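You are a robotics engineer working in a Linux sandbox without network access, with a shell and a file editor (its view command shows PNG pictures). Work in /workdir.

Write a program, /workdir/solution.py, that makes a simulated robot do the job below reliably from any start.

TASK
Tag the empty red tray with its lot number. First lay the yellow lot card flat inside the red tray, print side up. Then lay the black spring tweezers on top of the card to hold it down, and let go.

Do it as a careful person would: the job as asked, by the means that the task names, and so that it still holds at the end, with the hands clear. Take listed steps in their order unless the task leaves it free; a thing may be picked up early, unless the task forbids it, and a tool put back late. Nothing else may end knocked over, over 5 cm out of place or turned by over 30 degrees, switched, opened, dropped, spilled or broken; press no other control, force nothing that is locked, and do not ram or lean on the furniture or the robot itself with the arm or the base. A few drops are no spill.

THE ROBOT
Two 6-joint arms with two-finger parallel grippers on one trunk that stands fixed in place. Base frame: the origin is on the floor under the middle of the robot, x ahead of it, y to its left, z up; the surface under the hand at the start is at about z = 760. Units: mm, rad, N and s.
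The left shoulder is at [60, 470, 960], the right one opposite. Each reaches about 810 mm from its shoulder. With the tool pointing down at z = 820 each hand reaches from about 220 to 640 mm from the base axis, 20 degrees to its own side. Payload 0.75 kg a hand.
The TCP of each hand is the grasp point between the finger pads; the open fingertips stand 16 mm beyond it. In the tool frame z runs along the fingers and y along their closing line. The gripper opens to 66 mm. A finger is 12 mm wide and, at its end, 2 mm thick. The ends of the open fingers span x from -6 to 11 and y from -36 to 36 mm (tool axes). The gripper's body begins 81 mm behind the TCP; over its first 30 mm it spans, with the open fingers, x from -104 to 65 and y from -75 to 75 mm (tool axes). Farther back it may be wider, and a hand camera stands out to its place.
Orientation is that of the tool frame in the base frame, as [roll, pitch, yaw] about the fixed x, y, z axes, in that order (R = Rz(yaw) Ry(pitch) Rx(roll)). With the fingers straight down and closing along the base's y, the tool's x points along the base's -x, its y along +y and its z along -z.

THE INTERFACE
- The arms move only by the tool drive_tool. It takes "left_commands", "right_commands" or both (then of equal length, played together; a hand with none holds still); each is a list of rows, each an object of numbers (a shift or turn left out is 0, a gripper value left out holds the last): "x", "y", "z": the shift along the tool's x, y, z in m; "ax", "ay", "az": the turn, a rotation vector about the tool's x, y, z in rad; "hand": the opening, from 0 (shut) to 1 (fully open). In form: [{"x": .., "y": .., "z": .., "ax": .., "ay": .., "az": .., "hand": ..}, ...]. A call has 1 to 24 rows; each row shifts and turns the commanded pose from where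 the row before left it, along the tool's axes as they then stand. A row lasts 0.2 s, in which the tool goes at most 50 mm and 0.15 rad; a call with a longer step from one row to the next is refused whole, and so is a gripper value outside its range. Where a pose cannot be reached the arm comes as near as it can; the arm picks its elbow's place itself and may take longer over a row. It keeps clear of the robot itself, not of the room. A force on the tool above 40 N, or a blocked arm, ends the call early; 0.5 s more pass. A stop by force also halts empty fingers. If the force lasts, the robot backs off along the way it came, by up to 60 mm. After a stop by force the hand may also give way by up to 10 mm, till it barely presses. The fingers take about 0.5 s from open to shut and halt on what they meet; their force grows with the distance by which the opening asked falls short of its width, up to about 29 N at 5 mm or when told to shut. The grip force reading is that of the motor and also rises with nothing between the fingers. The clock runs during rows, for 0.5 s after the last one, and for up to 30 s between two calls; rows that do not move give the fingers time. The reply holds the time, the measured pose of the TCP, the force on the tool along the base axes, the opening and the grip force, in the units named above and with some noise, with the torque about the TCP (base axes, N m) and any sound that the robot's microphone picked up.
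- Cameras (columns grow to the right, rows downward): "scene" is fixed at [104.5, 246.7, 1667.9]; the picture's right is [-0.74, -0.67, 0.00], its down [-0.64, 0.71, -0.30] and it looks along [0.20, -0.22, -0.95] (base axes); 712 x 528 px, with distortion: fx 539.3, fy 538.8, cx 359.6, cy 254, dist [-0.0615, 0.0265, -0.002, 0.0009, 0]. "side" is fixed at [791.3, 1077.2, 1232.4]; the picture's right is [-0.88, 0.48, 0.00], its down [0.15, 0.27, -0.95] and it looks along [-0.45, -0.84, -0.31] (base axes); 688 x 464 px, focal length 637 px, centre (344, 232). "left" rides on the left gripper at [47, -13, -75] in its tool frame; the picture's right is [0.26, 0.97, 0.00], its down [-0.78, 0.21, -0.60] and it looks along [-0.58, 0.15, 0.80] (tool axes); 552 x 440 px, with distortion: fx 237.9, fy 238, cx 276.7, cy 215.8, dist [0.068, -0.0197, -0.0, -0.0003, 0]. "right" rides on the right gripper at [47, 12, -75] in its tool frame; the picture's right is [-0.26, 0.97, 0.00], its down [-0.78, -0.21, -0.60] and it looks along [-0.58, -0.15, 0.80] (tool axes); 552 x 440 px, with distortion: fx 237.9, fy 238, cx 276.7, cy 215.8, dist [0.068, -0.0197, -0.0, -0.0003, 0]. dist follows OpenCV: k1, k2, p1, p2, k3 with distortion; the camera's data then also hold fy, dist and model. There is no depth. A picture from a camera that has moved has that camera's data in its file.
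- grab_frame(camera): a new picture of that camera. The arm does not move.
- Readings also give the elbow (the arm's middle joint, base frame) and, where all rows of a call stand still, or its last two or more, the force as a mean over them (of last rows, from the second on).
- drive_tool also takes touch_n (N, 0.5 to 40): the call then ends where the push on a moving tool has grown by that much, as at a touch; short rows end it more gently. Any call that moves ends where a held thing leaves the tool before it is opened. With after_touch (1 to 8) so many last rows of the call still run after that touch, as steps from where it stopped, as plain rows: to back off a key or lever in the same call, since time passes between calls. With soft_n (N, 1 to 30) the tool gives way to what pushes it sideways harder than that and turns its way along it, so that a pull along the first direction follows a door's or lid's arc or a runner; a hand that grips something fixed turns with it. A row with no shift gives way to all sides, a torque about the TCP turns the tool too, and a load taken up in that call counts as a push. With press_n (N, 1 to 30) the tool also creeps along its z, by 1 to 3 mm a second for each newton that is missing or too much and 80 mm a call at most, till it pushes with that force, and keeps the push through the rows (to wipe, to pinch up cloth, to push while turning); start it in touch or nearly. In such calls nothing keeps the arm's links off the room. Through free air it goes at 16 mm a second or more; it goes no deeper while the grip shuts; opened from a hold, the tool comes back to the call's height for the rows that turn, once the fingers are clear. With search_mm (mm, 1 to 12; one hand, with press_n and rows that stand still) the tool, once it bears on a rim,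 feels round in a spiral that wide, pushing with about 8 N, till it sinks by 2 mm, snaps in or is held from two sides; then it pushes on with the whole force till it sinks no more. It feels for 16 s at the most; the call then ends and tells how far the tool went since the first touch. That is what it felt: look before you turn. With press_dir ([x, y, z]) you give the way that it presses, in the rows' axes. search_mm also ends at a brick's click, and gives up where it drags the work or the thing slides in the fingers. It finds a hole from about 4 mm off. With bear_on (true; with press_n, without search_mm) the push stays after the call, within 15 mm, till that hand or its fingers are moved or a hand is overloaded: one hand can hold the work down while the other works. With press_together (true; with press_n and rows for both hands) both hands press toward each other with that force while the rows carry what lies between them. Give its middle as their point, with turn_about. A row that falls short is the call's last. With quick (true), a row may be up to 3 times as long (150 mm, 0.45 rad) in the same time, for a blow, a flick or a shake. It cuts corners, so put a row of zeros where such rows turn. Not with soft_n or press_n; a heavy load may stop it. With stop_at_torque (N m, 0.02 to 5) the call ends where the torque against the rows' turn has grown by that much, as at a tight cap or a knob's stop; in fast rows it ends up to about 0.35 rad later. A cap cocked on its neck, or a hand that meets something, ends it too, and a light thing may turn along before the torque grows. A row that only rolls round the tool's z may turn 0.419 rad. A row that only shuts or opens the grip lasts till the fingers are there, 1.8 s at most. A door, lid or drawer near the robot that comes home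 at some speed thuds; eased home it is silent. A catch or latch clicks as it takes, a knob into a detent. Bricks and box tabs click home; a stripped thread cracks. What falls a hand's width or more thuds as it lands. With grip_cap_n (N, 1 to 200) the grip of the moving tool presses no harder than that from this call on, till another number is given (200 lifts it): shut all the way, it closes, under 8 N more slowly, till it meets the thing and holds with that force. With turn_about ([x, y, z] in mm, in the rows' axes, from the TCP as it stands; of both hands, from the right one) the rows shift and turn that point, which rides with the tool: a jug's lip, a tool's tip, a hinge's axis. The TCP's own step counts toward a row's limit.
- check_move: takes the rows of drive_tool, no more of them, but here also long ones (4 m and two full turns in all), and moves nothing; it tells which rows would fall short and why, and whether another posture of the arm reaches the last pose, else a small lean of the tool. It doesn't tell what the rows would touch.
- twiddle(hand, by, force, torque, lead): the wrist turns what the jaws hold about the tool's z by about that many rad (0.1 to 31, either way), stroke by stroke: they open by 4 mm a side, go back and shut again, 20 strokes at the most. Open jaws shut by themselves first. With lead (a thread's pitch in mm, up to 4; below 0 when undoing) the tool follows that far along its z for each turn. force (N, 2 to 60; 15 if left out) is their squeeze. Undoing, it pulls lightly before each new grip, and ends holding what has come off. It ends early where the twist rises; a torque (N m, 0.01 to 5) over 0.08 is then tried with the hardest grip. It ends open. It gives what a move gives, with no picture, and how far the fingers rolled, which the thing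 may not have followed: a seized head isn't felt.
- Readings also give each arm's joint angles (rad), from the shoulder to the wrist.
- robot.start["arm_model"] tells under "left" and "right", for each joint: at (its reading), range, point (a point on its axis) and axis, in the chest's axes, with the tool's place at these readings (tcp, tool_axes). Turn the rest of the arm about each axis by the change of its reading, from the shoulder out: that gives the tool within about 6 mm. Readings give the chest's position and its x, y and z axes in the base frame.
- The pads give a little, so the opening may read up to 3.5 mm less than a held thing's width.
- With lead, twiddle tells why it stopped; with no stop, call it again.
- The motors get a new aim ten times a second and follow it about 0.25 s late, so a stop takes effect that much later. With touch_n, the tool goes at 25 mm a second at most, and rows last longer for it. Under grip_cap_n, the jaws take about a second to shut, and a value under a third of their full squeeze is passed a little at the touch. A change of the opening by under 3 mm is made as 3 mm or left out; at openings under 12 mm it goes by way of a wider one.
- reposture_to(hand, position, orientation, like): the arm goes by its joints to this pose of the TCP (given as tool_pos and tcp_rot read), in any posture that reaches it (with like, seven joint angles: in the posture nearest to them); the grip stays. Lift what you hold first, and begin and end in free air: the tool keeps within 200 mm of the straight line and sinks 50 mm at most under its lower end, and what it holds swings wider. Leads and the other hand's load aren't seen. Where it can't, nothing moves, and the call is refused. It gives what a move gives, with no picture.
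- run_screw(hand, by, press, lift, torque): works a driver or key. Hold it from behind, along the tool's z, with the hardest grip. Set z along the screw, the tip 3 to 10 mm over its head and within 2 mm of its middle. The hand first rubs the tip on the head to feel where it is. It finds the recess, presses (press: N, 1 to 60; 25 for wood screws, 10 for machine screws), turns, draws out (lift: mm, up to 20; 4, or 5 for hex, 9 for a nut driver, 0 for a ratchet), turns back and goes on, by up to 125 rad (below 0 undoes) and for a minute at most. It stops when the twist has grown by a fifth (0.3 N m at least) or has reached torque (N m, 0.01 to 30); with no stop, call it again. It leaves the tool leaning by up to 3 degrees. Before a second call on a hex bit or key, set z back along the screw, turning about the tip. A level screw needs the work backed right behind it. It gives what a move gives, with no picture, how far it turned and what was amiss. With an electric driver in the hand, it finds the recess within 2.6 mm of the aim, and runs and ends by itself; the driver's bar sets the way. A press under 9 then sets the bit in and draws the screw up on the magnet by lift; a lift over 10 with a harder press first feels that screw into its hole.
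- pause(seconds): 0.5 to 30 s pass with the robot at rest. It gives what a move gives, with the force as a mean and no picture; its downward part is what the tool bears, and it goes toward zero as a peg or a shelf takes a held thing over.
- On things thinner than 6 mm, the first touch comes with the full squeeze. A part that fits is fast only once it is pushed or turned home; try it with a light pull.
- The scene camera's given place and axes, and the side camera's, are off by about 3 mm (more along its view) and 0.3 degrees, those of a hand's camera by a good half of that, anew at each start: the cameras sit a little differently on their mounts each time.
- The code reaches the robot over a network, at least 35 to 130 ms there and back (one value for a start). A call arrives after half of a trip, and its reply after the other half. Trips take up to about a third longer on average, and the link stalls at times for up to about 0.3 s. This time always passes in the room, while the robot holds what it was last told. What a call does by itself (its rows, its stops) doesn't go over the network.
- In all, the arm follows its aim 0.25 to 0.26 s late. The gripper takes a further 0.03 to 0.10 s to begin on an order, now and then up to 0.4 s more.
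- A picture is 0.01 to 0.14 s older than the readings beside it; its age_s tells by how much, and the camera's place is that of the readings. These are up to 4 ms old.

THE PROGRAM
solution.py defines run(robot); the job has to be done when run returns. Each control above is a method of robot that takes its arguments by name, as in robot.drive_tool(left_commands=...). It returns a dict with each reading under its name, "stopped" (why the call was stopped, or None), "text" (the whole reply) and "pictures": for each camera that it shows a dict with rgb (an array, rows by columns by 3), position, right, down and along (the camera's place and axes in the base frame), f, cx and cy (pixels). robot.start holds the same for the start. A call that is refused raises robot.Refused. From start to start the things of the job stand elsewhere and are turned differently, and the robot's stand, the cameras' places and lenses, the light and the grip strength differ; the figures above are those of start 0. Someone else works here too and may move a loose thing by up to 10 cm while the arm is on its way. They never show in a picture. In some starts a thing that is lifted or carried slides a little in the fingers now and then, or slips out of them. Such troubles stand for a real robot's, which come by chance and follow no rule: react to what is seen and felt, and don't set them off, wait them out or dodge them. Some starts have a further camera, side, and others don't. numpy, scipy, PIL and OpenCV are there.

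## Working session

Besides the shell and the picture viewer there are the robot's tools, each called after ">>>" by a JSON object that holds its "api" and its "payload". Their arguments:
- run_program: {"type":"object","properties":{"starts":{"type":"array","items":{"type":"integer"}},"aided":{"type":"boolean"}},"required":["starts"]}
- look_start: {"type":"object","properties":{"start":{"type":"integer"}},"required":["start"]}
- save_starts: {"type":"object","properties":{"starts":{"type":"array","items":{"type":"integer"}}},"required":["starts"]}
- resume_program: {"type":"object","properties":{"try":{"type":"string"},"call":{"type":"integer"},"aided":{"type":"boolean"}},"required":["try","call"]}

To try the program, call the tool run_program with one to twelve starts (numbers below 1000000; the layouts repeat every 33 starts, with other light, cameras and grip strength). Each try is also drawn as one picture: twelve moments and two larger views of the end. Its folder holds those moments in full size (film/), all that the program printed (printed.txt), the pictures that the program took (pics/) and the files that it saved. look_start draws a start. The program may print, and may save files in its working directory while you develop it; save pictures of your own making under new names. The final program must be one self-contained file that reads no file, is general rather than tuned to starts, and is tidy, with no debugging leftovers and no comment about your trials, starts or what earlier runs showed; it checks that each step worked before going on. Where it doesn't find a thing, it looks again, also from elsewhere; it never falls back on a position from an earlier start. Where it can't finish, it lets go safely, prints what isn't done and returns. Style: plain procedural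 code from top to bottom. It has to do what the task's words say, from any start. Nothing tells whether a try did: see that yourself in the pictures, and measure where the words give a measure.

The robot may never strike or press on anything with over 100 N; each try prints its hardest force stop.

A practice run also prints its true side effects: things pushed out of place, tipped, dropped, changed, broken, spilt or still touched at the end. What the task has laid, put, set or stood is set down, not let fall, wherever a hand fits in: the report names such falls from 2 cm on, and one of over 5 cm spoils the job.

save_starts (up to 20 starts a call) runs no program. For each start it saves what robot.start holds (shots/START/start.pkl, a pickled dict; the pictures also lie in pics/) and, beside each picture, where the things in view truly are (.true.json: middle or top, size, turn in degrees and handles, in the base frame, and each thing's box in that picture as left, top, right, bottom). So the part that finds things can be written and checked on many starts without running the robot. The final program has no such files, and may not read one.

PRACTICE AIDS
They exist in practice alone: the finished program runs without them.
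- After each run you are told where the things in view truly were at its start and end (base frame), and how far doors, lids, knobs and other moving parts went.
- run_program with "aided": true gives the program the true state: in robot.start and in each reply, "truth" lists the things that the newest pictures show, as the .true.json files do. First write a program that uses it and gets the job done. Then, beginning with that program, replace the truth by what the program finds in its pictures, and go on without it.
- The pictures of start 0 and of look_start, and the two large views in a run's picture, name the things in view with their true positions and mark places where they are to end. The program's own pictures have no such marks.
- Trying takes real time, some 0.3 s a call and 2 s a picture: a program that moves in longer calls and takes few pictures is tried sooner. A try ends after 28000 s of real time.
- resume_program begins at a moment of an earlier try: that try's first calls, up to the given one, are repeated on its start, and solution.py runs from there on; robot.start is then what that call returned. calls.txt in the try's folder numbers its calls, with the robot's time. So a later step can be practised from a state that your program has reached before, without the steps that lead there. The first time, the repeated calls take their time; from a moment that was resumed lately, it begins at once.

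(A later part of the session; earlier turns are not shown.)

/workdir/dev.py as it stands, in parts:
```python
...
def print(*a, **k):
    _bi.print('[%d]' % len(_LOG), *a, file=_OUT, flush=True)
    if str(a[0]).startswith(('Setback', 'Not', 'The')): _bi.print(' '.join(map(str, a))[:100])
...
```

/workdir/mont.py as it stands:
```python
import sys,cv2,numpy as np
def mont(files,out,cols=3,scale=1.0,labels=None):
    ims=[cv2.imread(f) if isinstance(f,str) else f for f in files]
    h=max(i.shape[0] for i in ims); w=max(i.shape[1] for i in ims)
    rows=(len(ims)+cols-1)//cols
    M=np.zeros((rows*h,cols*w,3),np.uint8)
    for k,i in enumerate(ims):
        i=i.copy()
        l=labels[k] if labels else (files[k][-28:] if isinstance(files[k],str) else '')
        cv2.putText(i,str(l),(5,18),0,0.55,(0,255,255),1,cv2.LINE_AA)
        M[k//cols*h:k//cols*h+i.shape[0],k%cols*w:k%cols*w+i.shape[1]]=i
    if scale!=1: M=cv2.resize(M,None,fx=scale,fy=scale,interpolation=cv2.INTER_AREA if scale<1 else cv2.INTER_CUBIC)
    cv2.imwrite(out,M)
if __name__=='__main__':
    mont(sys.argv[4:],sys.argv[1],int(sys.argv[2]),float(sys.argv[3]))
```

```bash
cd /workdir && sed -n '331,$p' parts/40_job.py; cat dev.py
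```

```text
    """How the left hand is to take the tweezers, and where to: on the card, or first a little way
    across the bench where the hand has to lean away from something to get at them."""
    pose, gap = tweezers["pose"], TWEEZERS_GAP[tweezers["on_side"]]
    room = free_room(view, tray, pose)
    outward = heading(pose[0] - shoulder(state, "left")) - heading(pose[1][:, 0])
    plans = []
    for rank, hold in enumerate(HOLDS[tweezers["on_side"]]):
        for yaw in (0.0, np.pi):
            for pitch in np.radians([0, 14, 27]):
                for roll in np.radians([0, 10, -10, 18, -18, 26, -26]):
                    grip = tweezers_grip(hold, gap, yaw, pitch, roll)
                    clear = clearance(view, room, tray, attached(pose, grip), gap)
                    cost = (2 * max(0.0, 5 - clear) + 7 * rank + 12 * abs(roll) + 8 * pitch
                            + 0.5 * abs(wrap(yaw - outward)))
                    plans.append((cost, clear, hold, yaw, pitch, roll))
    for cost, clear, hold, yaw, pitch, roll in sorted(plans):
        if clear < -6:
            continue
        grip = tweezers_grip(hold, gap, yaw, pitch, roll)
        plan = {"grip": grip, "gap": gap, "rest": tweezers_rest(state, card, pose, grip), "drag": None}
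        if plan["rest"] is None:
            continue
        if roll and state["drags"] < 2 and abs(tweezers["lean"]) < 0.15:
            upright = tweezers_grip(hold, gap, yaw, pitch, 0.0)
            shifts = [np.array([0.0, -np.sign(grip[1][1, 2]) * far, 0, 0, 0, 0]) for far in (20, 30, 40)]
            gains = [min(14.0, clearance(view, room, tray, attached(moved(pose, shift), upright), gap)) for shift in shifts]
            if max(gains) > 5:
                plan["drag"] = shifts[int(np.argmax(gains))]
        print("plan %.1f clear %.1f hold %d" % (cost, clear, hold), np.degrees([yaw, pitch, roll, heading(plan["rest"][1][:, 0])]), plan["drag"], tweezers["on_side"], "lean %.2f" % tweezers["lean"])  #DEV
        return plan
    raise Setback("the hand cannot get at the tweezers")


def take_tweezers(state, tweezers, plan, squeeze):
    """Come down round the tweezers, looking on the way, and pinch them. Returns the hand's pose there."""
    grip, axis, ground = plan["grip"], tweezers["pose"][1][:, 0], tweezers["pose"][0][2]
    follow(state, "left", [raised(attached(tweezers["pose"], grip), 110)], 40.0, 50.0, grip_cap_n=200)
    found = [seen for seen in find_tweezers(look(state, "left"), tweezers["pose"][0], (45, 45), ground)
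             if abs(seen["pose"][1][:, 0] @ axis) > 0.93]
    if not found:
        state["mistaken"].append(tweezers["pose"][0])
        raise Setback("the tweezers are not where they seemed to be")
    print("  tweezers found", relative(tweezers["pose"], found[0]["pose"])[0], found[0]["pose"][1][:, 0] @ axis, found[0]["on_side"])  #DEV
    tweezers = found[0]
    for height in (62.0, 26.0):
        settle(state, "left", raised(attached(facing(tweezers["pose"], axis), grip), height), 3.0, 15.0, plan["gap"])
        view = look(state, "left")
        loss, _, unsure = narrow_things(view, tweezers["pose"][0])
        seen = match_tweezers(view, loss, unsure, tweezers)
        print("  tweezers seen", relative(tweezers["pose"], seen["pose"])[0], "likeness %.2f lean %.2f" % (seen["likeness"], seen["lean"]))  #DEV
        if seen["likeness"] < 0.5 or abs(relative(tweezers["pose"], seen["pose"])[0][1]) > 10:
            raise Setback("the tweezers are no longer where they were")
        tweezers = seen
    grasp = attached(facing(tweezers["pose"], axis), grip)
    rest_on(state, "left", grasp)
    set_opening(state, "left", 0.0, grip_cap_n=squeeze)
    print("tweezers width", state["reading"]["left_width"], tool_pose(state, "left")[0] - grasp[0])  #DEV
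    _truth("taken")  #DEV
    return np.r_[grasp[0][:2], tool_pose(state, "left")[0][2]], grasp[1]


def release_tweezers(state, gap):
    set_opening(state, "left", gap + 3)
    state["put back"] = None
    follow(state, "left", [raised(tool_pose(state, "left"), 25), raised(tool_pose(state, "left"), 80)], 15.0)


def set_tweezers_down(state, release, gap):
    """Come down from above until the tweezers or the fingertips touch, let go and lift the hand."""
    pose = tool_pose(state, "left")
    if np.linalg.norm(pose[0][:2] - release[0][:2]) > 25:
        follow(state, "left", [raised(pose, max(0.0, release[0][2] + CARRY_HEIGHT - pose[0][2])),
                               raised(release, CARRY_HEIGHT)])
    settle(state, "left", raised(release, 20), 5.0, 15.0)
    rest_on(state, "left", release)
    _truth("set")  #DEV
    if not holding(state):
        raise Setback("the tweezers have slipped from the hand")
    release_tweezers(state, gap)


def drag_tweezers(state, tweezers, plan):
    state["drags"] += 1
    grasp = take_tweezers(state, tweezers, plan, 8)
    shift = tweezers["pose"][1] @ plan["drag"][:3]
    follow(state, "left", [raised(grasp, 2.0), (grasp[0] + shift + 2.0 * UP, grasp[1])], 6.0)
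    release_tweezers(state, plan["gap"])


def lay_tweezers(state, card, tweezers, plan):
    """Take the tweezers, carry them just over the tray's rim and set them down on the card."""
    grasp = take_tweezers(state, tweezers, plan, 200)
    state["put back"] = lambda: set_tweezers_down(state, grasp, plan["gap"])
    follow(state, "left", [raised(grasp, 20), raised(grasp, CARRY_HEIGHT)], 15.0)
    if not holding(state):
        raise Setback("the tweezers are not in the hand")
    release = attached(attached(card, plan["rest"]), plan["grip"])
    height = grasp[0][2] - tweezers["pose"][0][2] + BENCH_Z + CARRY_HEIGHT
    _drop(state, (np.r_[release[0][:2], height], release[1]))  #DEV
    follow(state, "left", [(np.r_[release[0][:2], height], release[1])])
    _truth("carried")  #DEV
    if not holding(state):
        raise Setback("the tweezers have slipped from the hand")
    card = sight_card(state, "left", card, 0.5, 22, "grey")
    set_tweezers_down(state, attached(attached(card, plan["rest"]), plan["grip"]), plan["gap"])
    state["laid"] = True


def tweezers_on_card(view, card):
    return any((np.abs(relative(card, tweezers["pose"])[0][:2]) < CARD / 2 - (35, 12)).all()
               and abs(tweezers["lean"]) < 0.15 and tweezers["likeness"] > 0.68
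               for tweezers in find_tweezers(view, card[0], (70, 70), TRAY_FLOOR + 2))


def loose_tweezers(state, view, tray):
    """The likeliest tweezers on the bench or in the tray, or None."""
    for tweezers in find_tweezers(view, np.array([450.0, 0.0, 0.0]), (195, 560), BENCH_Z):
        middle, rotation = tweezers["pose"]
        if sum(np.linalg.norm(middle[:2] - place[:2]) < 25 for place in state["mistaken"]) < 2:
            z = TRAY_FLOOR + 1 if room_in_tray(tray, middle[None]) > 0 else BENCH_Z
            ray = middle - view["place"]
            return dict(tweezers, pose=(view["place"] + ray * (z - view["place"][2]) / ray[2], rotation))
    return None


def move_tweezers(state, scene):
    tray, card = scene["tray"], scene["card"]
    state["laid"] = False
    tweezers, view = search(state, scene["view"], lambda view: loose_tweezers(state, view, tray), "the tweezers")
    plan = plan_tweezers(state, view, tray, card, tweezers)
    if plan["drag"] is None:
        lay_tweezers(state, card, tweezers, plan)
    else:
        drag_tweezers(state, tweezers, plan)


# --------------------------------------------------------------------- the job

def let_go(state):
    """Set down whatever may still be in the left hand."""
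    if state["put back"] and holding(state):
        state["put back"]()
    elif state["reading"]["left_width"] < 15:
        set_opening(state, "left", 28.0, grip_cap_n=200)
    state["put back"] = None


def feel_empty_grip(state):
    set_opening(state, "left", 0.0, grip_cap_n=200)
    state["empty grip"] = state["reading"]["left_gripper_force"]
    print("empty grip", state["empty grip"], state["reading"]["left_width"])  #DEV


def run(robot):
    state = new_state(robot)
    missing = "the card is not in the tray, and the tweezers are not on it"
    for _ in range(14):
        try:
            let_go(state)
            scene = survey(state)
            if state["empty grip"] is None:
                feel_empty_grip(state)
            if scene["on"] != "tray":
                move_card(state, scene)
            elif not (state["laid"] and tweezers_on_card(scene["view"], scene["card"])):
                missing = "the tweezers have not been laid on the card"
                move_tweezers(state, scene)
            else:
                print("The card lies in the tray and the tweezers lie on it.")
                return
        except Setback as setback:
            print("Setback:", setback)
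    try:
        let_go(state)
        for hand in HANDS:
            park(state, hand)
    except Setback as setback:
        print("Setback:", setback)
    print("Not done: %s." % missing)

# ---- development wrapper
import pickle as _pk, traceback as _tb
np.set_printoptions(precision=2, suppress=True, linewidth=170)
_LOG = []
import builtins as _bi
_OUT = open('trace.txt', 'w')
def print(*a, **k):
    _bi.print('[%d]' % len(_LOG), *a, file=_OUT, flush=True)
    if str(a[0]).startswith(('Setback', 'Not', 'The')): _bi.print(' '.join(map(str, a))[:100])
class _Rob:
    def __init__(s, r): s._r = r; s.start = r.start; s.Refused = r.Refused; s.last = r.start
    def __getattr__(s, n):
        f = getattr(s._r, n)
        def call(*a, **k):
            out = f(*a, **k)
            if 'left_tool_pos' in out: s.last = out
            _LOG.append(dict(call=n, args=k, r={x: y for x, y in out.items()}, last={x: y for x, y in s.last.items() if x not in ('text', 'pictures', 'truth')}))
            if n == 'drive_tool':
                snd = [l for l in out['text'].split('\n') if 'sound' in l or 'heard' in l]
                if snd: print('  SOUND', out['clock'], snd)
            return out
        return call
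def _truth(tag=''):
    for t in _LOG[-1]['r'].get('truth', []):
        if 'centre' in t and 'size' in t and (('route' in t['name'] and not tag) or (tag and t['name'] == 'tweezers')): print('   truth', tag, len(_LOG), t['name'][-8:], t['centre'], t['yaw'], t['tilt'], t['foot_top_z'])
_DROPS = [0]
def _drop(state, end):
    if _DROPS[0] <= 0: return
    _DROPS[0] -= 1
    rng = np.random.default_rng()
    a = tool_pose(state, "left")
    if np.linalg.norm(a[0] - end[0]) < 90: end = (end[0] + np.r_[rng.uniform(-40, 40), 170, 0], end[1])
    p = displaced(a, difference(a, end) * rng.uniform(0.15, 1.0))
    p = raised(moved(p, np.r_[0, 0, 0, rng.choice([0, 0.6, -0.6, 0.8]), rng.uniform(-0.15, 0.15), 0]), 10)
    if not within_reach(state, "left", [p]): p = (p[0], a[1])
    follow(state, "left", [p]); set_opening(state, "left", 30.0); set_opening(state, "left", 30.0)
    _truth("dropped")
    state["put back"] = None; state["drags"] = 0
    raise Setback("test drop")
_run = run
def run(robot):
    try: _run(_Rob(robot))
    finally: _pk.dump(dict(start=robot.start, log=_LOG), open('log.pkl', 'wb'))
```

```bash
cd /workdir && ls runs | tail -12; ls runs/017_start50; cat rep.py tl.py seq.py lib.py; grep -v "tweezers?" runs/017_start50/trace.txt | cut -c1-170 | head -120
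```

```text
015_start18
015_start31
016_start34
016_start35
016_start44
016_start45
016_start48
016_start64
017_start39
017_start46
017_start50
017_start51
calls.txt
film
film.png
log.pkl
pics
printed.txt
solution.py
trace.txt
import sys,glob,pickle,numpy as np,re
# compact report of a batch of runs
for d in sorted(glob.glob(f'runs/{int(sys.argv[1]):03d}_start*'),key=lambda x:int(x.split('start')[1])):
    t=open(d+'/trace.txt').read().split('\n')
    ev=[re.sub(r'\(the read.*','',l)[:110] for l in t if re.search('Setback|STOP|SOUND|Not done',l)]
    pat=sys.argv[2] if len(sys.argv)>2 else None
    print(d.split('/')[1],'|'.join(ev))
    if pat:
        for l in t:
            if re.search(pat,l): print('    ',l[:150])
import pickle,sys,numpy as np
d=pickle.load(open(sys.argv[1]+'/log.pkl','rb')); h=sys.argv[2]; name=sys.argv[3]
for k in range(int(sys.argv[4]),min(len(d['log']),int(sys.argv[5]))+1):
    l=d['log'][k-1]; r=l['r']
    t=[(t['centre'],t['yaw'],t['tilt']) for t in r.get('truth',[]) if t['name'].endswith(name) and 'size' in t and 'centre' in t]
    if l['call']=='grab_frame': print(k,'  pic',l['args']['camera'],t)
    else: print(k,r['clock'],len(l['args'].get(h+'_commands',[])),r[h+'_tool_pos'],r[h+'_wrist_force'],r[h+'_width'],r[h+'_gripper_force'],t,r['stopped'] or '')
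import sys,glob,cv2,numpy as np
from mont import mont
d=sys.argv[1]; nums=[int(a) for a in sys.argv[4:]]
fs=[f for n in nums for f in glob.glob(f'{d}/pics/{n:03d}_*.png')]
ims=[]
for f in fs:
    im=cv2.imread(f)
    if 'side' in f: im=(255*(im/255.)**0.7).astype(np.uint8)
    ims.append(cv2.resize(im,(552,int(552*im.shape[0]/im.shape[1])),interpolation=cv2.INTER_AREA))
mont(ims,'v/a.png',int(sys.argv[2]),float(sys.argv[3]),labels=[f.split('/')[-1][:-4] for f in fs])
import pickle,json,glob,sys,time
for f in sorted(glob.glob('/workdir/parts/*.py')): exec(open(f).read())
np.set_printoptions(precision=2,suppress=True,linewidth=170)
def truth(s):
    T={}
    for f in glob.glob(f'shots/{s}/pics/*.true.json'):
        for t in json.load(open(f))['things']:
            if 'centre' in t: T.setdefault(t['name'],t)
    return T
def err(pose,t,per=np.pi):
    if pose is None: return 'None'.ljust(26)
    return '%5.1f %5.1f %5.1f %6.1f '%(pose[0][0]-t['centre'][0],pose[0][1]-t['centre'][1],pose[0][2]-t['foot_top_z'][0],np.degrees(wrap(heading(pose[1][:,0])-np.radians(t['yaw']),per)))
class FakeRobot:
    def __init__(s,start): s.start=start
    def grab_frame(s,camera): return s.reply
def frames(d):
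    """(call number, camera, view, truth by name, state) for each picture of a run"""
    D=pickle.load(open(d+'/log.pkl','rb')); rob=FakeRobot(D['start']); st=new_state(rob)
    for k,l in enumerate(D['log'],1):
        if l['call']=='grab_frame':
            rob.reply=l['r']; st['reading']=l['last']
            T={}
            for t in l['r'].get('truth',[]):
                if 'centre' in t: T.setdefault(t['name'],t)
            cam=l['args']['camera']
            yield k,cam,(lambda cam=cam:look(st,cam)),T,st,l['r']['pictures'][cam]['rgb']
[3] survey tray [371.13 153.9  760.  ] 6 card [422.05 -88.96 814.47] room -229.2 share 0.75
[4] empty grip 21.7 0.0
[4] card: overhang 19.4 askew 0.1 skew 0.0
[6]   sight left 361 share 1.00 off 7.8 thing [0.39 0.39 0.  ] offsets [-0.3  -0.36  0.18  1.13 -1.4   3.79]
[7]    correct [425.89  -0.73 849.21] [ 2.9   1.88 -2.73] [-12.8, 10.2, 5.2]
[8]    correct [425.89  -0.73 849.21] [-0.89 -0.3  -3.52] [3.7, -2.0, -7.1]
[9]    correct [425.89  -0.73 849.21] [-0.9  -0.41 -3.31] [3.0, -1.7, -8.7]
[10]    correct [425.89  -0.73 849.21] [-0.4  -0.98  0.4 ] [4.3, -3.0, -7.7]
[11]   unmoved? [-0.37 -0.23  0.  ] 0.930921052631579
[12]   sight left 336 share 0.85 off 1.2 thing [ 0.61 -0.25  0.  ] offsets [-0.27 -0.4   0.23  0.97 -1.41  3.93]
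[13]    correct [426.43 -24.47 833.96] [ 2.84  1.13 -3.57] [-11.9, 12.7, 6.4]
[14]    correct [426.43 -24.47 833.96] [ 0.25 -1.62 -2.96] [8.4, -4.9, -5.8]
[15]    correct [426.43 -24.47 833.96] [ 1.74 -0.58 -2.15] [12.3, -12.2, -9.4]
[16]    correct [426.43 -24.47 833.96] [1.82 0.22 0.65] [13.0, -13.2, -10.3]
[17]    correct [426.43 -24.47 833.96] [ 0.92  0.93 -0.48] [13.7, -12.7, -8.5]
[18]   sight left 414 share 0.76 off 0.6 thing [ 0.33 -0.12  0.  ] offsets [-0.26 -0.47  0.22  0.84 -1.42  4.02]
[18]    correct [426.88 -24.6  833.96] [0.48 1.05 0.03] [13.7, -12.7, -8.5]
[18]   at card: edge [2.48 6.41 2.97]
[22]   held [ 4.71  0.54 65.75] [-0.23 -0.77 -0.39] share 1.00
[22] lay -84 [370.93 153.89 760.  ] share 0.95
[23]    correct [371.76 191.02 843.4 ] [ 0.97 -0.05  0.24] [-10.5, 2.3, 5.9]
[24]   laying [ 1.34 -0.42  2.07] 2.6 9.6 [2.9, -1.3, 7.0]
[24]    truth  24 ute card [371.0, 142.0, 791.0] -84.0 26 [762.0, 820.0]
[25]   laying [3.66 0.44 1.69] 4.9 9.5 [-7.1, 5.4, 6.7]
[25]    truth  25 ute card [373.0, 142.0, 784.0] -84.0 19 [762.0, 806.0]
[26]   laying [4.88 0.55 7.3 ] 7.2 10.1 [0.1, 1.9, -5.9]
[26]    truth  26 ute card [375.0, 142.0, 782.0] -84.0 16 [762.0, 801.0]
[27]   laying [ 2.25  1.79 -1.11] 14.0 0.1 [-9.0, 6.8, 5.0]
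[27]    truth  27 ute card [374.0, 138.0, 771.0] -83.0 7 [763.0, 780.0]
[28]   laying [1.   0.5  1.78] 20.2 0.0 [-1.0, 1.2, -8.1]
[28]    truth  28 ute card [374.0, 137.0, 765.0] -83.0 0 [764.0, 766.0]
[31] survey tray [371.14 153.87 760.  ] 6 card [377.01 133.69 762.27] room 11.3 share 1.00
[31] plan 0.4 clear 45.6 hold 9 [0. 0. 0. 0.] None False lean -0.00
[33]   tweezers found [-3.91  5.98  0.  ] 0.9999284078792056 False
[34]    correct [449.15 365.02 838.  ] [ 1.38 -0.83  1.37] [3.5, -1.6, 6.9]
[35]   tweezers seen [-1.32 -0.6   0.  ] likeness 0.98 lean 0.00
[36]    correct [448.19 363.92 802.  ] [-1.2  -0.7  -0.65] [3.9, -0.8, 5.0]
[37]   tweezers seen [-66.65  11.05   0.  ] likeness 0.98 lean 0.00
[37] Setback: the tweezers are no longer where they were
[39] survey tray [371.17 153.87 760.  ] 6 card [377.01 133.71 762.27] room 11.3 share 1.00
[39] plan 0.4 clear 36.3 hold 9 [0. 0. 0. 0.] None False lean -0.00
[41]   tweezers found [-3.36  6.7   0.  ] 0.9998038926608211 False
[42]    correct [360.34 341.38 838.  ] [0.06 0.38 0.43] [2.1, -1.2, 6.3]
[43]   tweezers seen [-1.1  -0.67  0.  ] likeness 0.98 lean 0.00
[44]    correct [359.56 340.35 802.  ] [ 0.7  -0.87  1.04] [4.0, -0.6, 6.1]
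[45]   tweezers seen [ 1.66 -0.54  0.  ] likeness 0.98 lean -0.00
[47]   touch 2.0 [0.59 0.14 1.73] 5.6 [1.8, 1.6, 18.2]
[48]   ease [0.6  0.25 1.62] [2.7, 1.2, 14.6]
[49]   ease [0.4  0.35 1.62] [7.1, -2.7, 5.0]
[50] tweezers width 8.8 [-0.24  1.31  1.79]
[50]    truth taken 50 tweezers [350.0, 339.0, 763.0] 23.0 1 [761.0, 765.0]
[54]    truth dropped 54 tweezers [389.0, 167.0, 761.0] 17.0 0 [760.0, 762.0]
[54] Setback: test drop
[56] survey tray [390.29  52.46 760.  ] 17 card [399.5   34.28 764.23] room 11.8 share 1.00
[66] Setback: the hand cannot get at the tweezers
[67] survey tray [390.29  52.46 760.  ] 17 card [399.48  34.28 764.16] room 11.8 share 1.00
[77] Setback: the hand cannot get at the tweezers
[78] survey tray [390.29  52.44 760.  ] 17 card [399.48  34.27 764.06] room 11.9 share 1.00
[88] Setback: the hand cannot get at the tweezers
[89] survey tray [390.29  52.44 760.  ] 17 card [399.49  34.28 764.22] room 11.8 share 1.00
[99] Setback: the hand cannot get at the tweezers
[100] survey tray [390.29  52.46 760.  ] 17 card [399.44  34.25 763.7 ] room 11.9 share 1.00
[110] Setback: the hand cannot get at the tweezers
[111] survey tray [390.29  52.45 760.  ] 17 card [399.47  34.27 764.06] room 11.8 share 1.00
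[121] Setback: the hand cannot get at the tweezers
[122] survey tray [390.3   52.43 760.  ] 17 card [399.47  34.27 763.95] room 11.9 share 1.00
[132] Setback: the hand cannot get at the tweezers
[133] survey tray [390.3   52.46 760.  ] 17 card [399.48  34.28 764.12] room 11.9 share 1.00
[143] Setback: the hand cannot get at the tweezers
[144] survey tray [390.28  52.45 760.  ] 17 card [399.48  34.28 764.13] room 11.8 share 1.00
[154] Setback: the hand cannot get at the tweezers
[155] survey tray [390.29  52.46 760.  ] 17 card [399.47  34.27 763.95] room 11.9 share 1.00
[165] Setback: the hand cannot get at the tweezers
[166] survey tray [390.29  52.43 760.  ] 17 card [399.5   34.31 764.32] room 11.9 share 1.00
[176] Setback: the hand cannot get at the tweezers
[176] Not done: the tweezers have not been laid on the card.
```

```bash
cd /workdir && export OMP_NUM_THREADS=1 OPENBLAS_NUM_THREADS=1; python3 tl.py runs/017_start50 left tray 48 57; python3 tl.py runs/017_start50 left tweezers 33 40;  python3 tl.py runs/017_start50 left tweezers 48 57; cat runs/017_start50/printed.txt | tail -5
```

```text
48 79.3 2 [357.7, 342.8, 775.7] [2.7, 1.2, 14.6] 21.8 1.9 [([368.0, 157.0, 780.0], 6.0, 0)] 
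49 80.3 2 [357.5, 342.9, 775.7] [7.1, -2.7, 5.0] 21.3 0.1 [([368.0, 157.0, 780.0], 6.0, 0)] 
50 81.4 2 [356.9, 343.9, 775.9] [7.3, -0.6, 6.5] 8.8 28.1 [([368.0, 157.0, 780.0], 6.0, 0)] 
51 83.4 7 [360.6, 341.9, 834.7] [-1.6, 1.6, -9.8] 8.8 28.2 [([368.0, 157.0, 780.0], 6.0, 0)] 
52 86.0 10 [375.5, 166.9, 841.1] [-12.8, 15.5, 1.2] 9.0 27.7 [([387.0, 55.0, 780.0], 17.0, 0)] 
53 87.1 2 [374.2, 164.1, 841.7] [-7.9, 9.9, 1.2] 30.0 0.0 [([387.0, 55.0, 780.0], 17.0, 0)] 
54 88.1 2 [374.4, 163.7, 841.8] [-6.2, 7.0, 2.6] 30.0 0.1 [([387.0, 55.0, 780.0], 17.0, 0)] 
55 91.9 16 [254.9, 597.9, 1050.6] [-6.4, -6.3, -9.0] 30.0 0.1 [] 
56   pic scene []
57   pic scene []
33   pic left [([442.0, 360.0, 761.0], 25.0, 0)]
34 57.5 6 [446.4, 365.9, 837.1] [3.5, -1.6, 6.9] 21.1 0.1 [([442.0, 360.0, 761.0], 25.0, 0)] 
35   pic left [([442.0, 360.0, 761.0], 25.0, 0)]
36 59.3 5 [442.6, 364.8, 799.0] [3.9, -0.8, 5.0] 21.1 0.1 [([371.0, 340.0, 761.0], 23.0, 0)] 
37   pic left [([370.0, 340.0, 761.0], 23.0, 0)]
38 63.0 13 [256.9, 601.8, 1051.5] [1.4, -1.0, -9.1] 21.1 0.1 [([352.0, 335.0, 761.0], 23.0, 0)] 
39   pic scene [([352.0, 335.0, 761.0], 23.0, 0)]
40 69.5 11 [364.6, 339.7, 885.0] [-11.1, 5.6, 2.2] 50.1 0.0 [([352.0, 335.0, 761.0], 23.0, 0)] 
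48 79.3 2 [357.7, 342.8, 775.7] [2.7, 1.2, 14.6] 21.8 1.9 [([352.0, 335.0, 761.0], 23.0, 0)] 
49 80.3 2 [357.5, 342.9, 775.7] [7.1, -2.7, 5.0] 21.3 0.1 [([352.0, 335.0, 761.0], 23.0, 0)] 
50 81.4 2 [356.9, 343.9, 775.9] [7.3, -0.6, 6.5] 8.8 28.1 [([350.0, 339.0, 763.0], 23.0, 1)] 
51 83.4 7 [360.6, 341.9, 834.7] [-1.6, 1.6, -9.8] 8.8 28.2 [([353.0, 336.0, 820.0], 24.0, 38)] 
52 86.0 10 [375.5, 166.9, 841.1] [-12.8, 15.5, 1.2] 9.0 27.7 [([365.0, 159.0, 827.0], 18.0, 40)] 
53 87.1 2 [374.2, 164.1, 841.7] [-7.9, 9.9, 1.2] 30.0 0.0 [([389.0, 167.0, 761.0], 17.0, 0)] 
54 88.1 2 [374.4, 163.7, 841.8] [-6.2, 7.0, 2.6] 30.0 0.1 [([389.0, 167.0, 761.0], 17.0, 0)] 
55 91.9 16 [254.9, 597.9, 1050.6] [-6.4, -6.3, -9.0] 30.0 0.1 [([389.0, 167.0, 761.0], 17.0, 0)] 
56   pic scene [([389.0, 167.0, 761.0], 17.0, 0)]
57   pic scene [([389.0, 167.0, 761.0], 17.0, 0)]
Setback: the hand cannot get at the tweezers
Setback: the hand cannot get at the tweezers
Setback: the hand cannot get at the tweezers
Setback: the hand cannot get at the tweezers
Not done: the tweezers have not been laid on the card.
```

View /workdir/runs/017_start50/film.png

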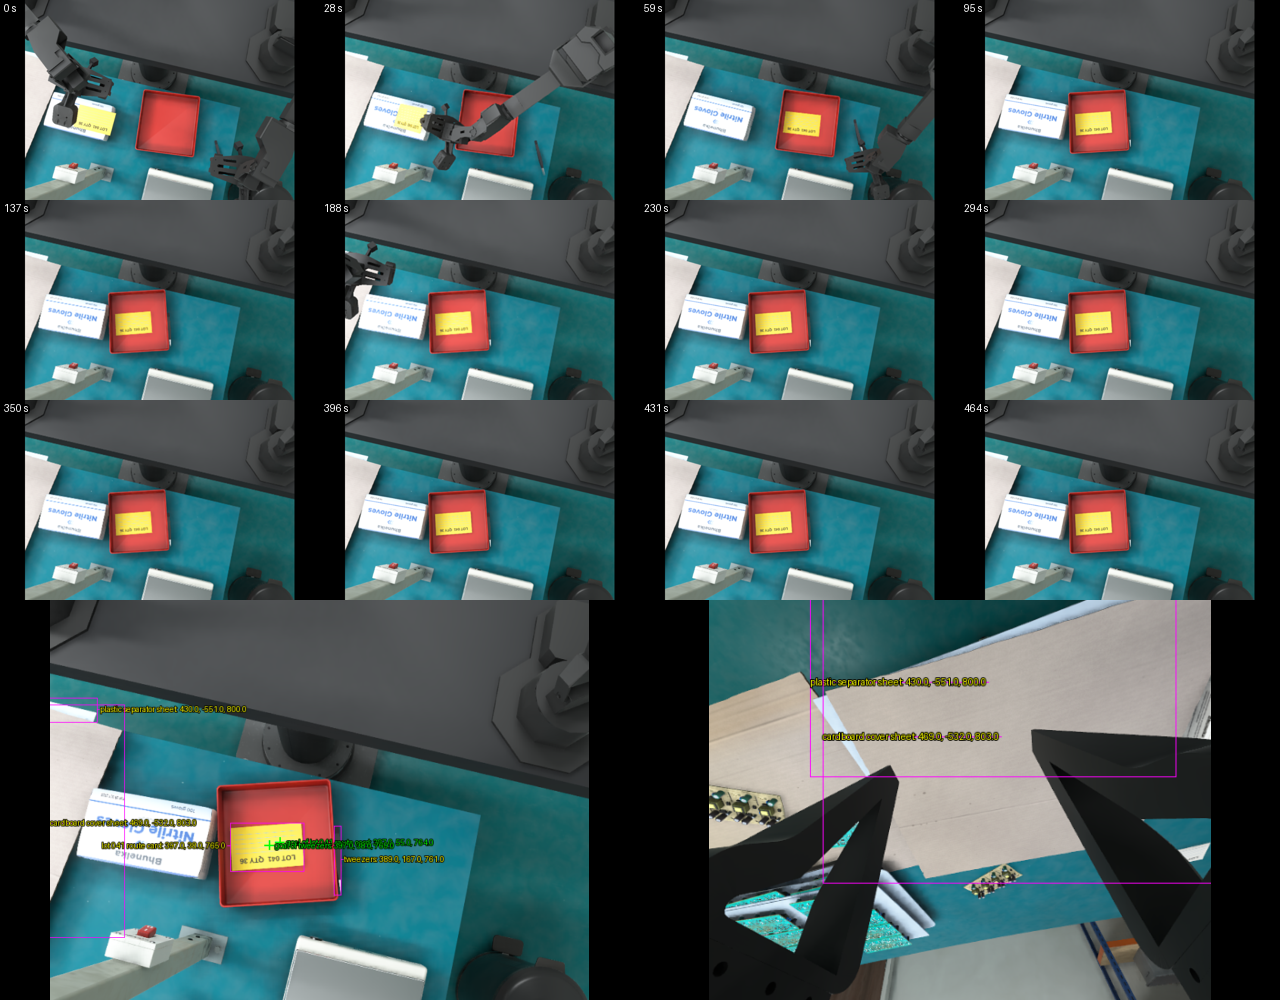

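```bash
cd /workdir && export OMP_NUM_THREADS=1 OPENBLAS_NUM_THREADS=1; cat slip.py; cat > tilt.py <<'E'
import sys,glob,pickle,numpy as np
for b in sys.argv[1:]:
  for d in sorted(glob.glob(f'runs/{int(b):03d}_start*'),key=lambda x:int(x.split('start')[1])):
    try: D=pickle.load(open(d+'/log.pkl','rb'))
    except Exception: continue
    out=[];seq=[]
    for k,l in enumerate(D['log'],1):
        r=l['r']
        if l['call']=='grab_frame': continue
        t=[t for t in r.get('truth',[]) if t['name']=='tweezers' and 'centre' in t]
        if not t: continue
        t=t[0]
        near=np.linalg.norm(np.array(t['centre'])-r['left_tool_pos'])<60
        if near and r['left_width']<15: seq.append('%d:%.0f/%.0f/%.1f'%(k,t['tilt'],t['foot_top_z'][0],r['left_width']))
        elif seq: out.append(' '.join(seq[:5])); seq=[]
    print(d.split('/')[1],' || '.join(out))
E
python3 tilt.py 9 10 11 12 13 14 15 16 17
```

```text
import pickle,glob,sys,numpy as np,re
for b in sys.argv[1:]:
  for d in sorted(glob.glob(f'runs/{int(b):03d}_start*'),key=lambda x:int(x.split('start')[1])):
    try: L=pickle.load(open(d+'/log.pkl','rb'))['log']
    except Exception as e: continue
    out=[]
    for k,l in enumerate(L):
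        r=l['r']
        if l['call']!='drive_tool' or 'truth' not in r: continue
        t=[t for t in r['truth'] if t['name']=='tweezers']
        if t and r['left_gripper_force']>3 and r['left_width']<14:
            t=t[0]; dz=t['centre'][2]-r['left_tool_pos'][2]
            if np.hypot(*(np.array(t['centre'][:2])-r['left_tool_pos'][:2]))<45 and abs(dz)<40:
                out.append('%d:%.0f/%d/%.1f'%(k+1,dz,t['tilt'],r['left_width']))
    held=[re.sub(r'\s+',' ',l.split('held')[1]) for l in open(d+'/trace.txt') if ' held [' in l]
    print(d[5:],held,' '.join(out[:4]),'..',' '.join(out[-2:]))
009_start16 
010_start16 
011_start16 
012_start2 35:22/760/11.8 || 80:11/760/8.4 81:11/847/8.4 82:14/839/8.3 84:15/778/8.3 85:15/777/8.3
012_start12 38:10/760/8.6 39:12/846/8.6 40:7/844/8.6 42:6/783/8.6 43:3/766/8.6
012_start15 
012_start16 49:0/760/13.9 || 70:1/762/8.7
013_start0 38:0/761/9.0 39:1/853/9.0 40:1/852/9.0 42:1/796/9.0 43:1/772/9.0
013_start2 49:65/759/0.0 50:65/853/0.0 51:89/1023/0.0
013_start5 37:1/760/9.2 38:2/856/9.2 39:1/848/9.2 41:2/794/9.2 42:2/768/9.2
013_start6 36:1/760/9.1 37:1/852/9.1 38:0/850/9.1 40:1/796/9.1 41:0/772/9.1
013_start9 50:1/760/9.2 51:1/853/8.9 52:1/849/8.9 54:0/796/8.9 55:0/772/8.9
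013_start10 39:0/761/9.0 40:1/853/9.0 41:1/848/9.0 43:1/795/9.0 44:1/772/9.0
013_start15 
013_start16 35:1/760/8.9 36:2/854/8.9 37:1/851/8.9 39:1/796/8.9 40:1/772/8.9
014_start2 37:16/760/9.0 38:15/854/9.0 40:1/849/9.0 43:1/792/9.0 44:2/766/8.9
014_start11 54:2/760/8.7 55:2/851/8.7 57:13/844/8.7 60:13/790/8.7 61:12/766/8.7
014_start13 34:2/761/9.0 35:2/852/9.0 37:14/828/8.6 40:90/765/0.0
014_start14 55:0/760/9.2 56:0/855/9.0 58:1/854/9.0 61:1/796/9.0 62:1/771/9.0
014_start15 51:0/760/8.9 52:1/848/9.2 54:1/850/9.2 57:1/793/9.2 58:1/769/9.2
014_start17 37:3/760/9.0 38:3/852/9.0 40:0/851/9.0 43:2/794/9.0 44:1/770/9.0
014_start18 34:1/760/9.0 35:1/848/9.0 37:1/850/9.0 40:1/795/9.0 41:0/770/9.0
014_start19 56:2/760/9.2 57:2/854/9.2 59:1/851/9.2 62:1/794/9.2 63:1/770/9.2
014_start21 37:15/760/8.6 38:16/842/8.6 40:5/837/8.6 43:4/779/8.6 44:4/778/8.6
014_start31 34:3/760/8.5 35:3/852/8.5 37:89/833/0.0 || 41:90/760/0.0 42:90/760/0.0 43:90/760/0.0 44:90/760/0.0 45:90/760/0.0
015_start13 12:2/760/7.8 13:1/851/7.8 15:2/851/7.8 16:2/851/7.8 17:2/850/7.8
015_start18 
015_start31 
016_start34 36:2/760/8.2 37:1/816/8.2 38:1/813/8.2 40:2/785/8.2 41:2/772/8.2
016_start35 38:9/760/9.3 39:10/761/9.2 || 53:0/760/8.9 54:3/815/8.8 55:7/809/8.8 57:7/780/8.8 58:7/780/8.8
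016_start44 53:11/760/4.3 54:11/764/4.9 || 67:2/760/8.4 68:1/819/8.4 69:2/814/8.4 71:2/785/8.4 72:2/771/8.4
016_start45 39:9/759/8.6 || 52:3/760/8.6 53:3/816/8.6 54:2/814/8.6 56:2/781/8.6 57:2/767/8.6
016_start48 40:1/760/8.3 41:1/811/8.3 42:1/814/8.3 44:1/785/8.3 45:1/770/8.3
016_start64 38:16/760/9.0 39:16/759/8.8 || 52:3/760/8.8 53:3/815/8.8 54:2/814/8.8 56:1/785/8.8 57:1/771/8.8
017_start39 38:3/761/8.3 39:3/820/8.3 40:43/826/8.3 || 57:88/760/0.0 58:87/819/0.0 || 73:92/758/0.0 74:92/817/0.0 || 89:98/758/0.0 90:98/766/0.0 || 106:91/760/1.3 107:91/819/1.3 108:91/820/1.3 || 127:170/764/8.1 || 141:173/769/8.3 142:174/827/8.3 143:140/824/8.3 || 159:144/764/4.7 160:144/820/4.7 161:143/811/4.7 163:144/785/4.4 164:144/770/4.4
017_start46 38:0/760/9.0 39:1/816/9.0 40:44/816/8.7 || 55:1/766/9.2 56:10/802/8.8 57:18/803/8.8 || 73:1/766/9.0 74:1/821/9.0 75:45/824/9.0 || 93:90/763/1.2 94:91/821/1.2 95:91/813/1.2 97:91/782/1.2 98:91/768/1.2
017_start50 50:1/761/8.8 51:38/781/8.8 52:40/787/9.0
017_start51 42:1/760/9.2 43:1/816/8.8 44:34/818/8.8 || 59:89/766/1.4 60:90/819/1.4 61:124/832/1.4 || 76:90/763/1.4 77:90/818/1.4 78:45/825/1.4 || 92:136/760/4.1 93:137/816/4.1 94:137/815/4.1 96:137/787/4.1 97:137/773/4.1
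```

```bash
cd /workdir && grep -v "tweezers?" runs/017_start39/trace.txt | grep -v "correct\|laying\|ute card\|sight" | cut -c1-150 | sed -n 8,110p
```

```text
[27] survey tray [376.84 120.85 760.  ] 81 card [377.32  98.11 765.47] room 15.0 share 1.00
[27] plan 0.8 clear 63.4 hold 9 [180.   0.   0.   0.] None False lean -0.00
[29]   tweezers found [ 4.25 -0.35  0.  ] 0.9999999939722595 False
[31]   tweezers seen [-0.04 -0.17  0.  ] likeness 0.98 lean 0.00
[33]   tweezers seen [-1.44  0.27  0.  ] likeness 0.98 lean 0.00
[35]   touch 2.0 [ 0.92 -1.42  0.2 ] 5.9 [-15.2, 4.8, 10.3]
[36]   ease [ 1.03 -1.5   0.3 ] [-5.1, 2.0, 8.1]
[37]   ease [ 2.71 -1.63  0.41] [-2.8, -0.3, -0.4]
[38] tweezers width 8.3 [ 2.7  -1.79  0.5 ]
[38]    truth taken 38 tweezers [366.0, 316.0, 763.0] 64.0 3 [761.0, 765.0]
[42]    truth dropped 42 tweezers [364.0, 262.0, 788.0] 77.0 92 [756.0, 821.0]
[42] Setback: test drop
[45] survey tray [376.86 120.85 760.  ] 81 card [377.24  98.2  764.99] room 15.0 share 1.00
[45] plan 2.7 clear 9.3 hold -10 [180.  14.   0.   0.] None True lean -0.03
[47]   tweezers found [-5.82 -7.88  0.  ] 0.9903267598853638 True
[49]   tweezers seen [1.93 0.22 0.  ] likeness 0.86 lean -0.37
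[51]   tweezers seen [0.88 0.12 0.  ] likeness 0.86 lean -0.39
[53]   touch 2.0 [ 2.81 -1.91  0.42] 6.0 [-4.2, 3.1, 5.9]
[54]   touch 5.0 [ 2.85 -1.93  0.02] 6.0 [4.6, -2.5, 14.0]
[55]   ease [ 2.74 -1.84  0.02] [10.7, -4.2, 8.7]
[56]   ease [ 2.64 -1.74  0.12] [11.2, -7.3, 4.3]
[57] tweezers width 0.0 [ 0.9  -0.45 -0.17]
[57]    truth taken 57 tweezers [371.0, 261.0, 790.0] 73.0 88 [760.0, 820.0]
[58] Setback: the tweezers are not in the hand
[61] survey tray [376.87 120.89 760.  ] 81 card [377.24  98.21 764.91] room 15.0 share 1.00
[61] plan 4.6 clear 8.3 hold 9 [  0.  27.   0. 180.] None False lean 0.00
[64]   tweezers found [-0.74  5.89  0.  ] -0.966190666523796 True
[66]   tweezers seen [ 2.64 -1.    0.  ] likeness 0.86 lean -0.32
[68]   tweezers seen [1.16 0.36 0.  ] likeness 0.84 lean -0.34
[70]   touch 2.0 [ 0.65 -1.12 -0.09] 5.4 [-8.4, 3.9, 5.3]
[71]   touch 5.0 [ 2.44 -0.9  -1.18] 5.4 [-5.3, 2.9, 11.5]
[72]   ease [ 2.48 -0.77 -1.27] [-9.4, 3.2, 6.6]
[73] tweezers width 0.0 [ 2.14 -0.51 -1.15]
[73]    truth taken 73 tweezers [373.0, 262.0, 789.0] 66.0 92 [758.0, 819.0]
[74] Setback: the tweezers are not in the hand
[78] survey tray [376.86 120.85 760.  ] 81 card [377.2   98.24 764.74] room 15.0 share 1.00
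[78] plan 2.7 clear 6.4 hold -10 [  0.   0. -10.   0.] [ 0. 40.  0.  0.  0.  0.] True lean -0.00
[80]   tweezers found [12.04 -8.83  0.  ] 0.9760495227501089 True
[83]   tweezers seen [-3.3   3.72  0.  ] likeness 0.72 lean 0.00
[85]   tweezers seen [ 1.33 -1.88  0.  ] likeness 0.77 lean -0.05
[87]   touch 2.0 [ 2.38 -0.51  0.82] 5.2 [1.1, 0.9, 9.9]
[88]   ease [ 2.27 -0.41  0.82] [0.4, 0.3, 4.6]
[89] tweezers width 0.0 [ 1.81 -0.49  0.63]
[89]    truth taken 89 tweezers [359.0, 271.0, 785.0] 48.0 98 [758.0, 813.0]
[94] survey tray [376.88 120.83 760.  ] 81 card [377.27  98.17 765.15] room 15.1 share 1.00
[94] plan 0.7 clear 15.7 hold -10 [0. 0. 0. 0.] None True lean -0.00
[96]   tweezers found [ 2.44 -0.76  0.  ] 0.9976742058271533 False
[98]   tweezers seen [-0.85  0.8   0.  ] likeness 0.77 lean -0.00
[100]   tweezers seen [-0.2  -0.71  0.  ] likeness 0.78 lean 0.00
[102]   touch 2.0 [ 1.28 -0.01  0.43] 5.8 [-10.6, 4.9, 8.3]
[103]   touch 5.0 [ 3.31 -0.33  0.18] 5.8 [-13.6, 8.2, 14.9]
[104]   ease [ 3.22 -0.31  0.27] [-7.8, 7.8, 8.8]
[105]   ease [ 3.24 -0.38  0.38] [-6.1, 4.0, 2.1]
[106] tweezers width 1.3 [ 3.34 -0.48  0.38]
[106]    truth taken 106 tweezers [333.0, 298.0, 765.0] 43.0 91 [760.0, 771.0]
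[109]   SOUND 205.6 ['heard: thud']
[110]    truth dropped 110 tweezers [354.0, 165.0, 776.0] 67.0 170 [764.0, 788.0]
[110] Setback: test drop
[112] survey tray [376.85 120.84 760.  ] 81 card [377.22  98.3  764.39] room 14.9 share 0.98
[112] plan 0.6 clear 18.0 hold 9 [180.   0.   0.   0.] None False lean 0.00
[114]   tweezers found [ 5.34 -2.43  0.  ] 0.9999709552055812 False
[117]   tweezers seen [-1.08  0.26  0.  ] likeness 0.92 lean 0.00
[121]   tweezers seen [1.42 0.32 0.  ] likeness 0.91 lean -0.02
[123]   touch 2.0 [0.81 0.18 0.07] 5.6 [-7.0, 9.1, 7.5]
[124]   touch 5.0 [ 1.24 -0.09 -0.23] 5.6 [3.9, -5.1, 16.6]
[125]   ease [ 1.24 -0.09 -0.13] [4.6, -6.0, 10.6]
[126]   ease [ 1.14  0.01 -0.13] [4.1, -4.5, 7.1]
[127] tweezers width 8.1 [ 1.23  0.3  -0.13]
[127]    truth taken 127 tweezers [355.0, 164.0, 776.0] 67.0 170 [764.0, 789.0]
[128] STOP stopped in row 7 (left hand): the held thing left the tool; the commanded pose is now the measured one []
[128] Setback: the left arm was stopped: stopped in row 7 (left hand): the held thing left the tool; the commanded pose is now the measured one
[131] survey tray [376.51 121.06 760.  ] 81 card [377.59  96.55 764.27] room 13.3 share 0.98
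[131] plan 0.6 clear 18.0 hold 9 [180.   0.   0.   0.] None False lean 0.00
[133]   tweezers found [ 3.86 -2.08  0.  ] 0.9999615528622623 False
[135]   tweezers seen [ 1.19 -0.05  0.  ] likeness 0.92 lean -0.01
[137]   tweezers seen [-2.23  0.32  0.  ] likeness 0.93 lean -0.00
[139]   touch 2.0 [ 2.17 -1.31  0.82] 4.7 [-9.6, 9.5, 8.3]
[140]   ease [ 2.47 -1.61  1.02] [-9.7, 10.2, 4.2]
[141] tweezers width 8.3 [ 2.6  -2.04  1.14]
[141]    truth taken 141 tweezers [360.0, 160.0, 777.0] 62.0 173 [769.0, 785.0]
[145]    truth dropped 145 tweezers [380.0, 206.0, 802.0] 71.0 142 [764.0, 841.0]
[145] Setback: test drop
[147] survey tray [376.52 121.01 760.  ] 81 card [379.75  92.23 765.95] room 7.8 share 0.99
[147] plan 11.8 clear 5.8 hold -10 [ 0. 27.  0.  0.] None False lean 0.00
[149]   tweezers found [ 3.   -5.48  0.  ] 0.9975124512982471 False
[151]   tweezers seen [-7.82  0.01  0.  ] likeness 0.94 lean 0.34
[153]   tweezers seen [4.11 1.67 0.  ] likeness 0.93 lean 0.28
[155]   touch 2.0 [ 1.02 -2.2  -0.44] 4.9 [-8.5, 10.8, 5.6]
[156]   touch 5.0 [ 1.31 -2.41 -0.9 ] 4.9 [4.1, -8.2, 13.1]
[157]   ease [ 1.31 -2.31 -0.9 ] [4.7, -8.7, 9.6]
[158]   ease [ 1.32 -2.24 -0.78] [4.7, -9.0, 6.4]
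[159] tweezers width 4.7 [ 1.73 -1.66 -0.76]
[159]    truth taken 159 tweezers [380.0, 202.0, 800.0] 72.0 144 [764.0, 837.0]
[161]    truth carried 161 tweezers [376.0, 76.0, 849.0] 83.0 143 [811.0, 886.0]
[165]   touch 2.0 [-0.01  0.84 -0.34] 3.8 [3.7, -7.1, 10.8]
[166]   ease [ 0.1   0.84 -0.34] [1.6, -2.4, 8.0]
[167]   ease [ 0.1   0.85 -0.24] [-0.2, -2.6, 5.5]
[167]    truth set 167 tweezers [379.0, 80.0, 804.0] 85.0 144 [767.0, 842.0]
[171] survey tray [376.36 121.5  760.  ] 81 card [385.52  86.41 759.43] room 0.8 share 1.00
[171] The card lies in the tray and the tweezers lie on it.
```

```bash
cd /workdir && export OMP_NUM_THREADS=1 OPENBLAS_NUM_THREADS=1; cat > hov.py <<'E'
import sys,glob,pickle,numpy as np,cv2
from mont import mont
ims=[];lab=[]
for a in sys.argv[1:]:
    d,k=a.split(':'); D=pickle.load(open('runs/'+d+'/log.pkl','rb')); l=D['log'][int(k)-1]
    ims.append(l['r']['pictures']['left']['rgb'][:,:,::-1].copy()); lab.append(a)
mont(ims,'v/a.png',3,0.75,labels=lab)
E
python3 hov.py 016_start34:39 017_start39:162 014_start11:58 017_start46:96 016_start35:56 017_start51:95
```

```text
(no output)
```

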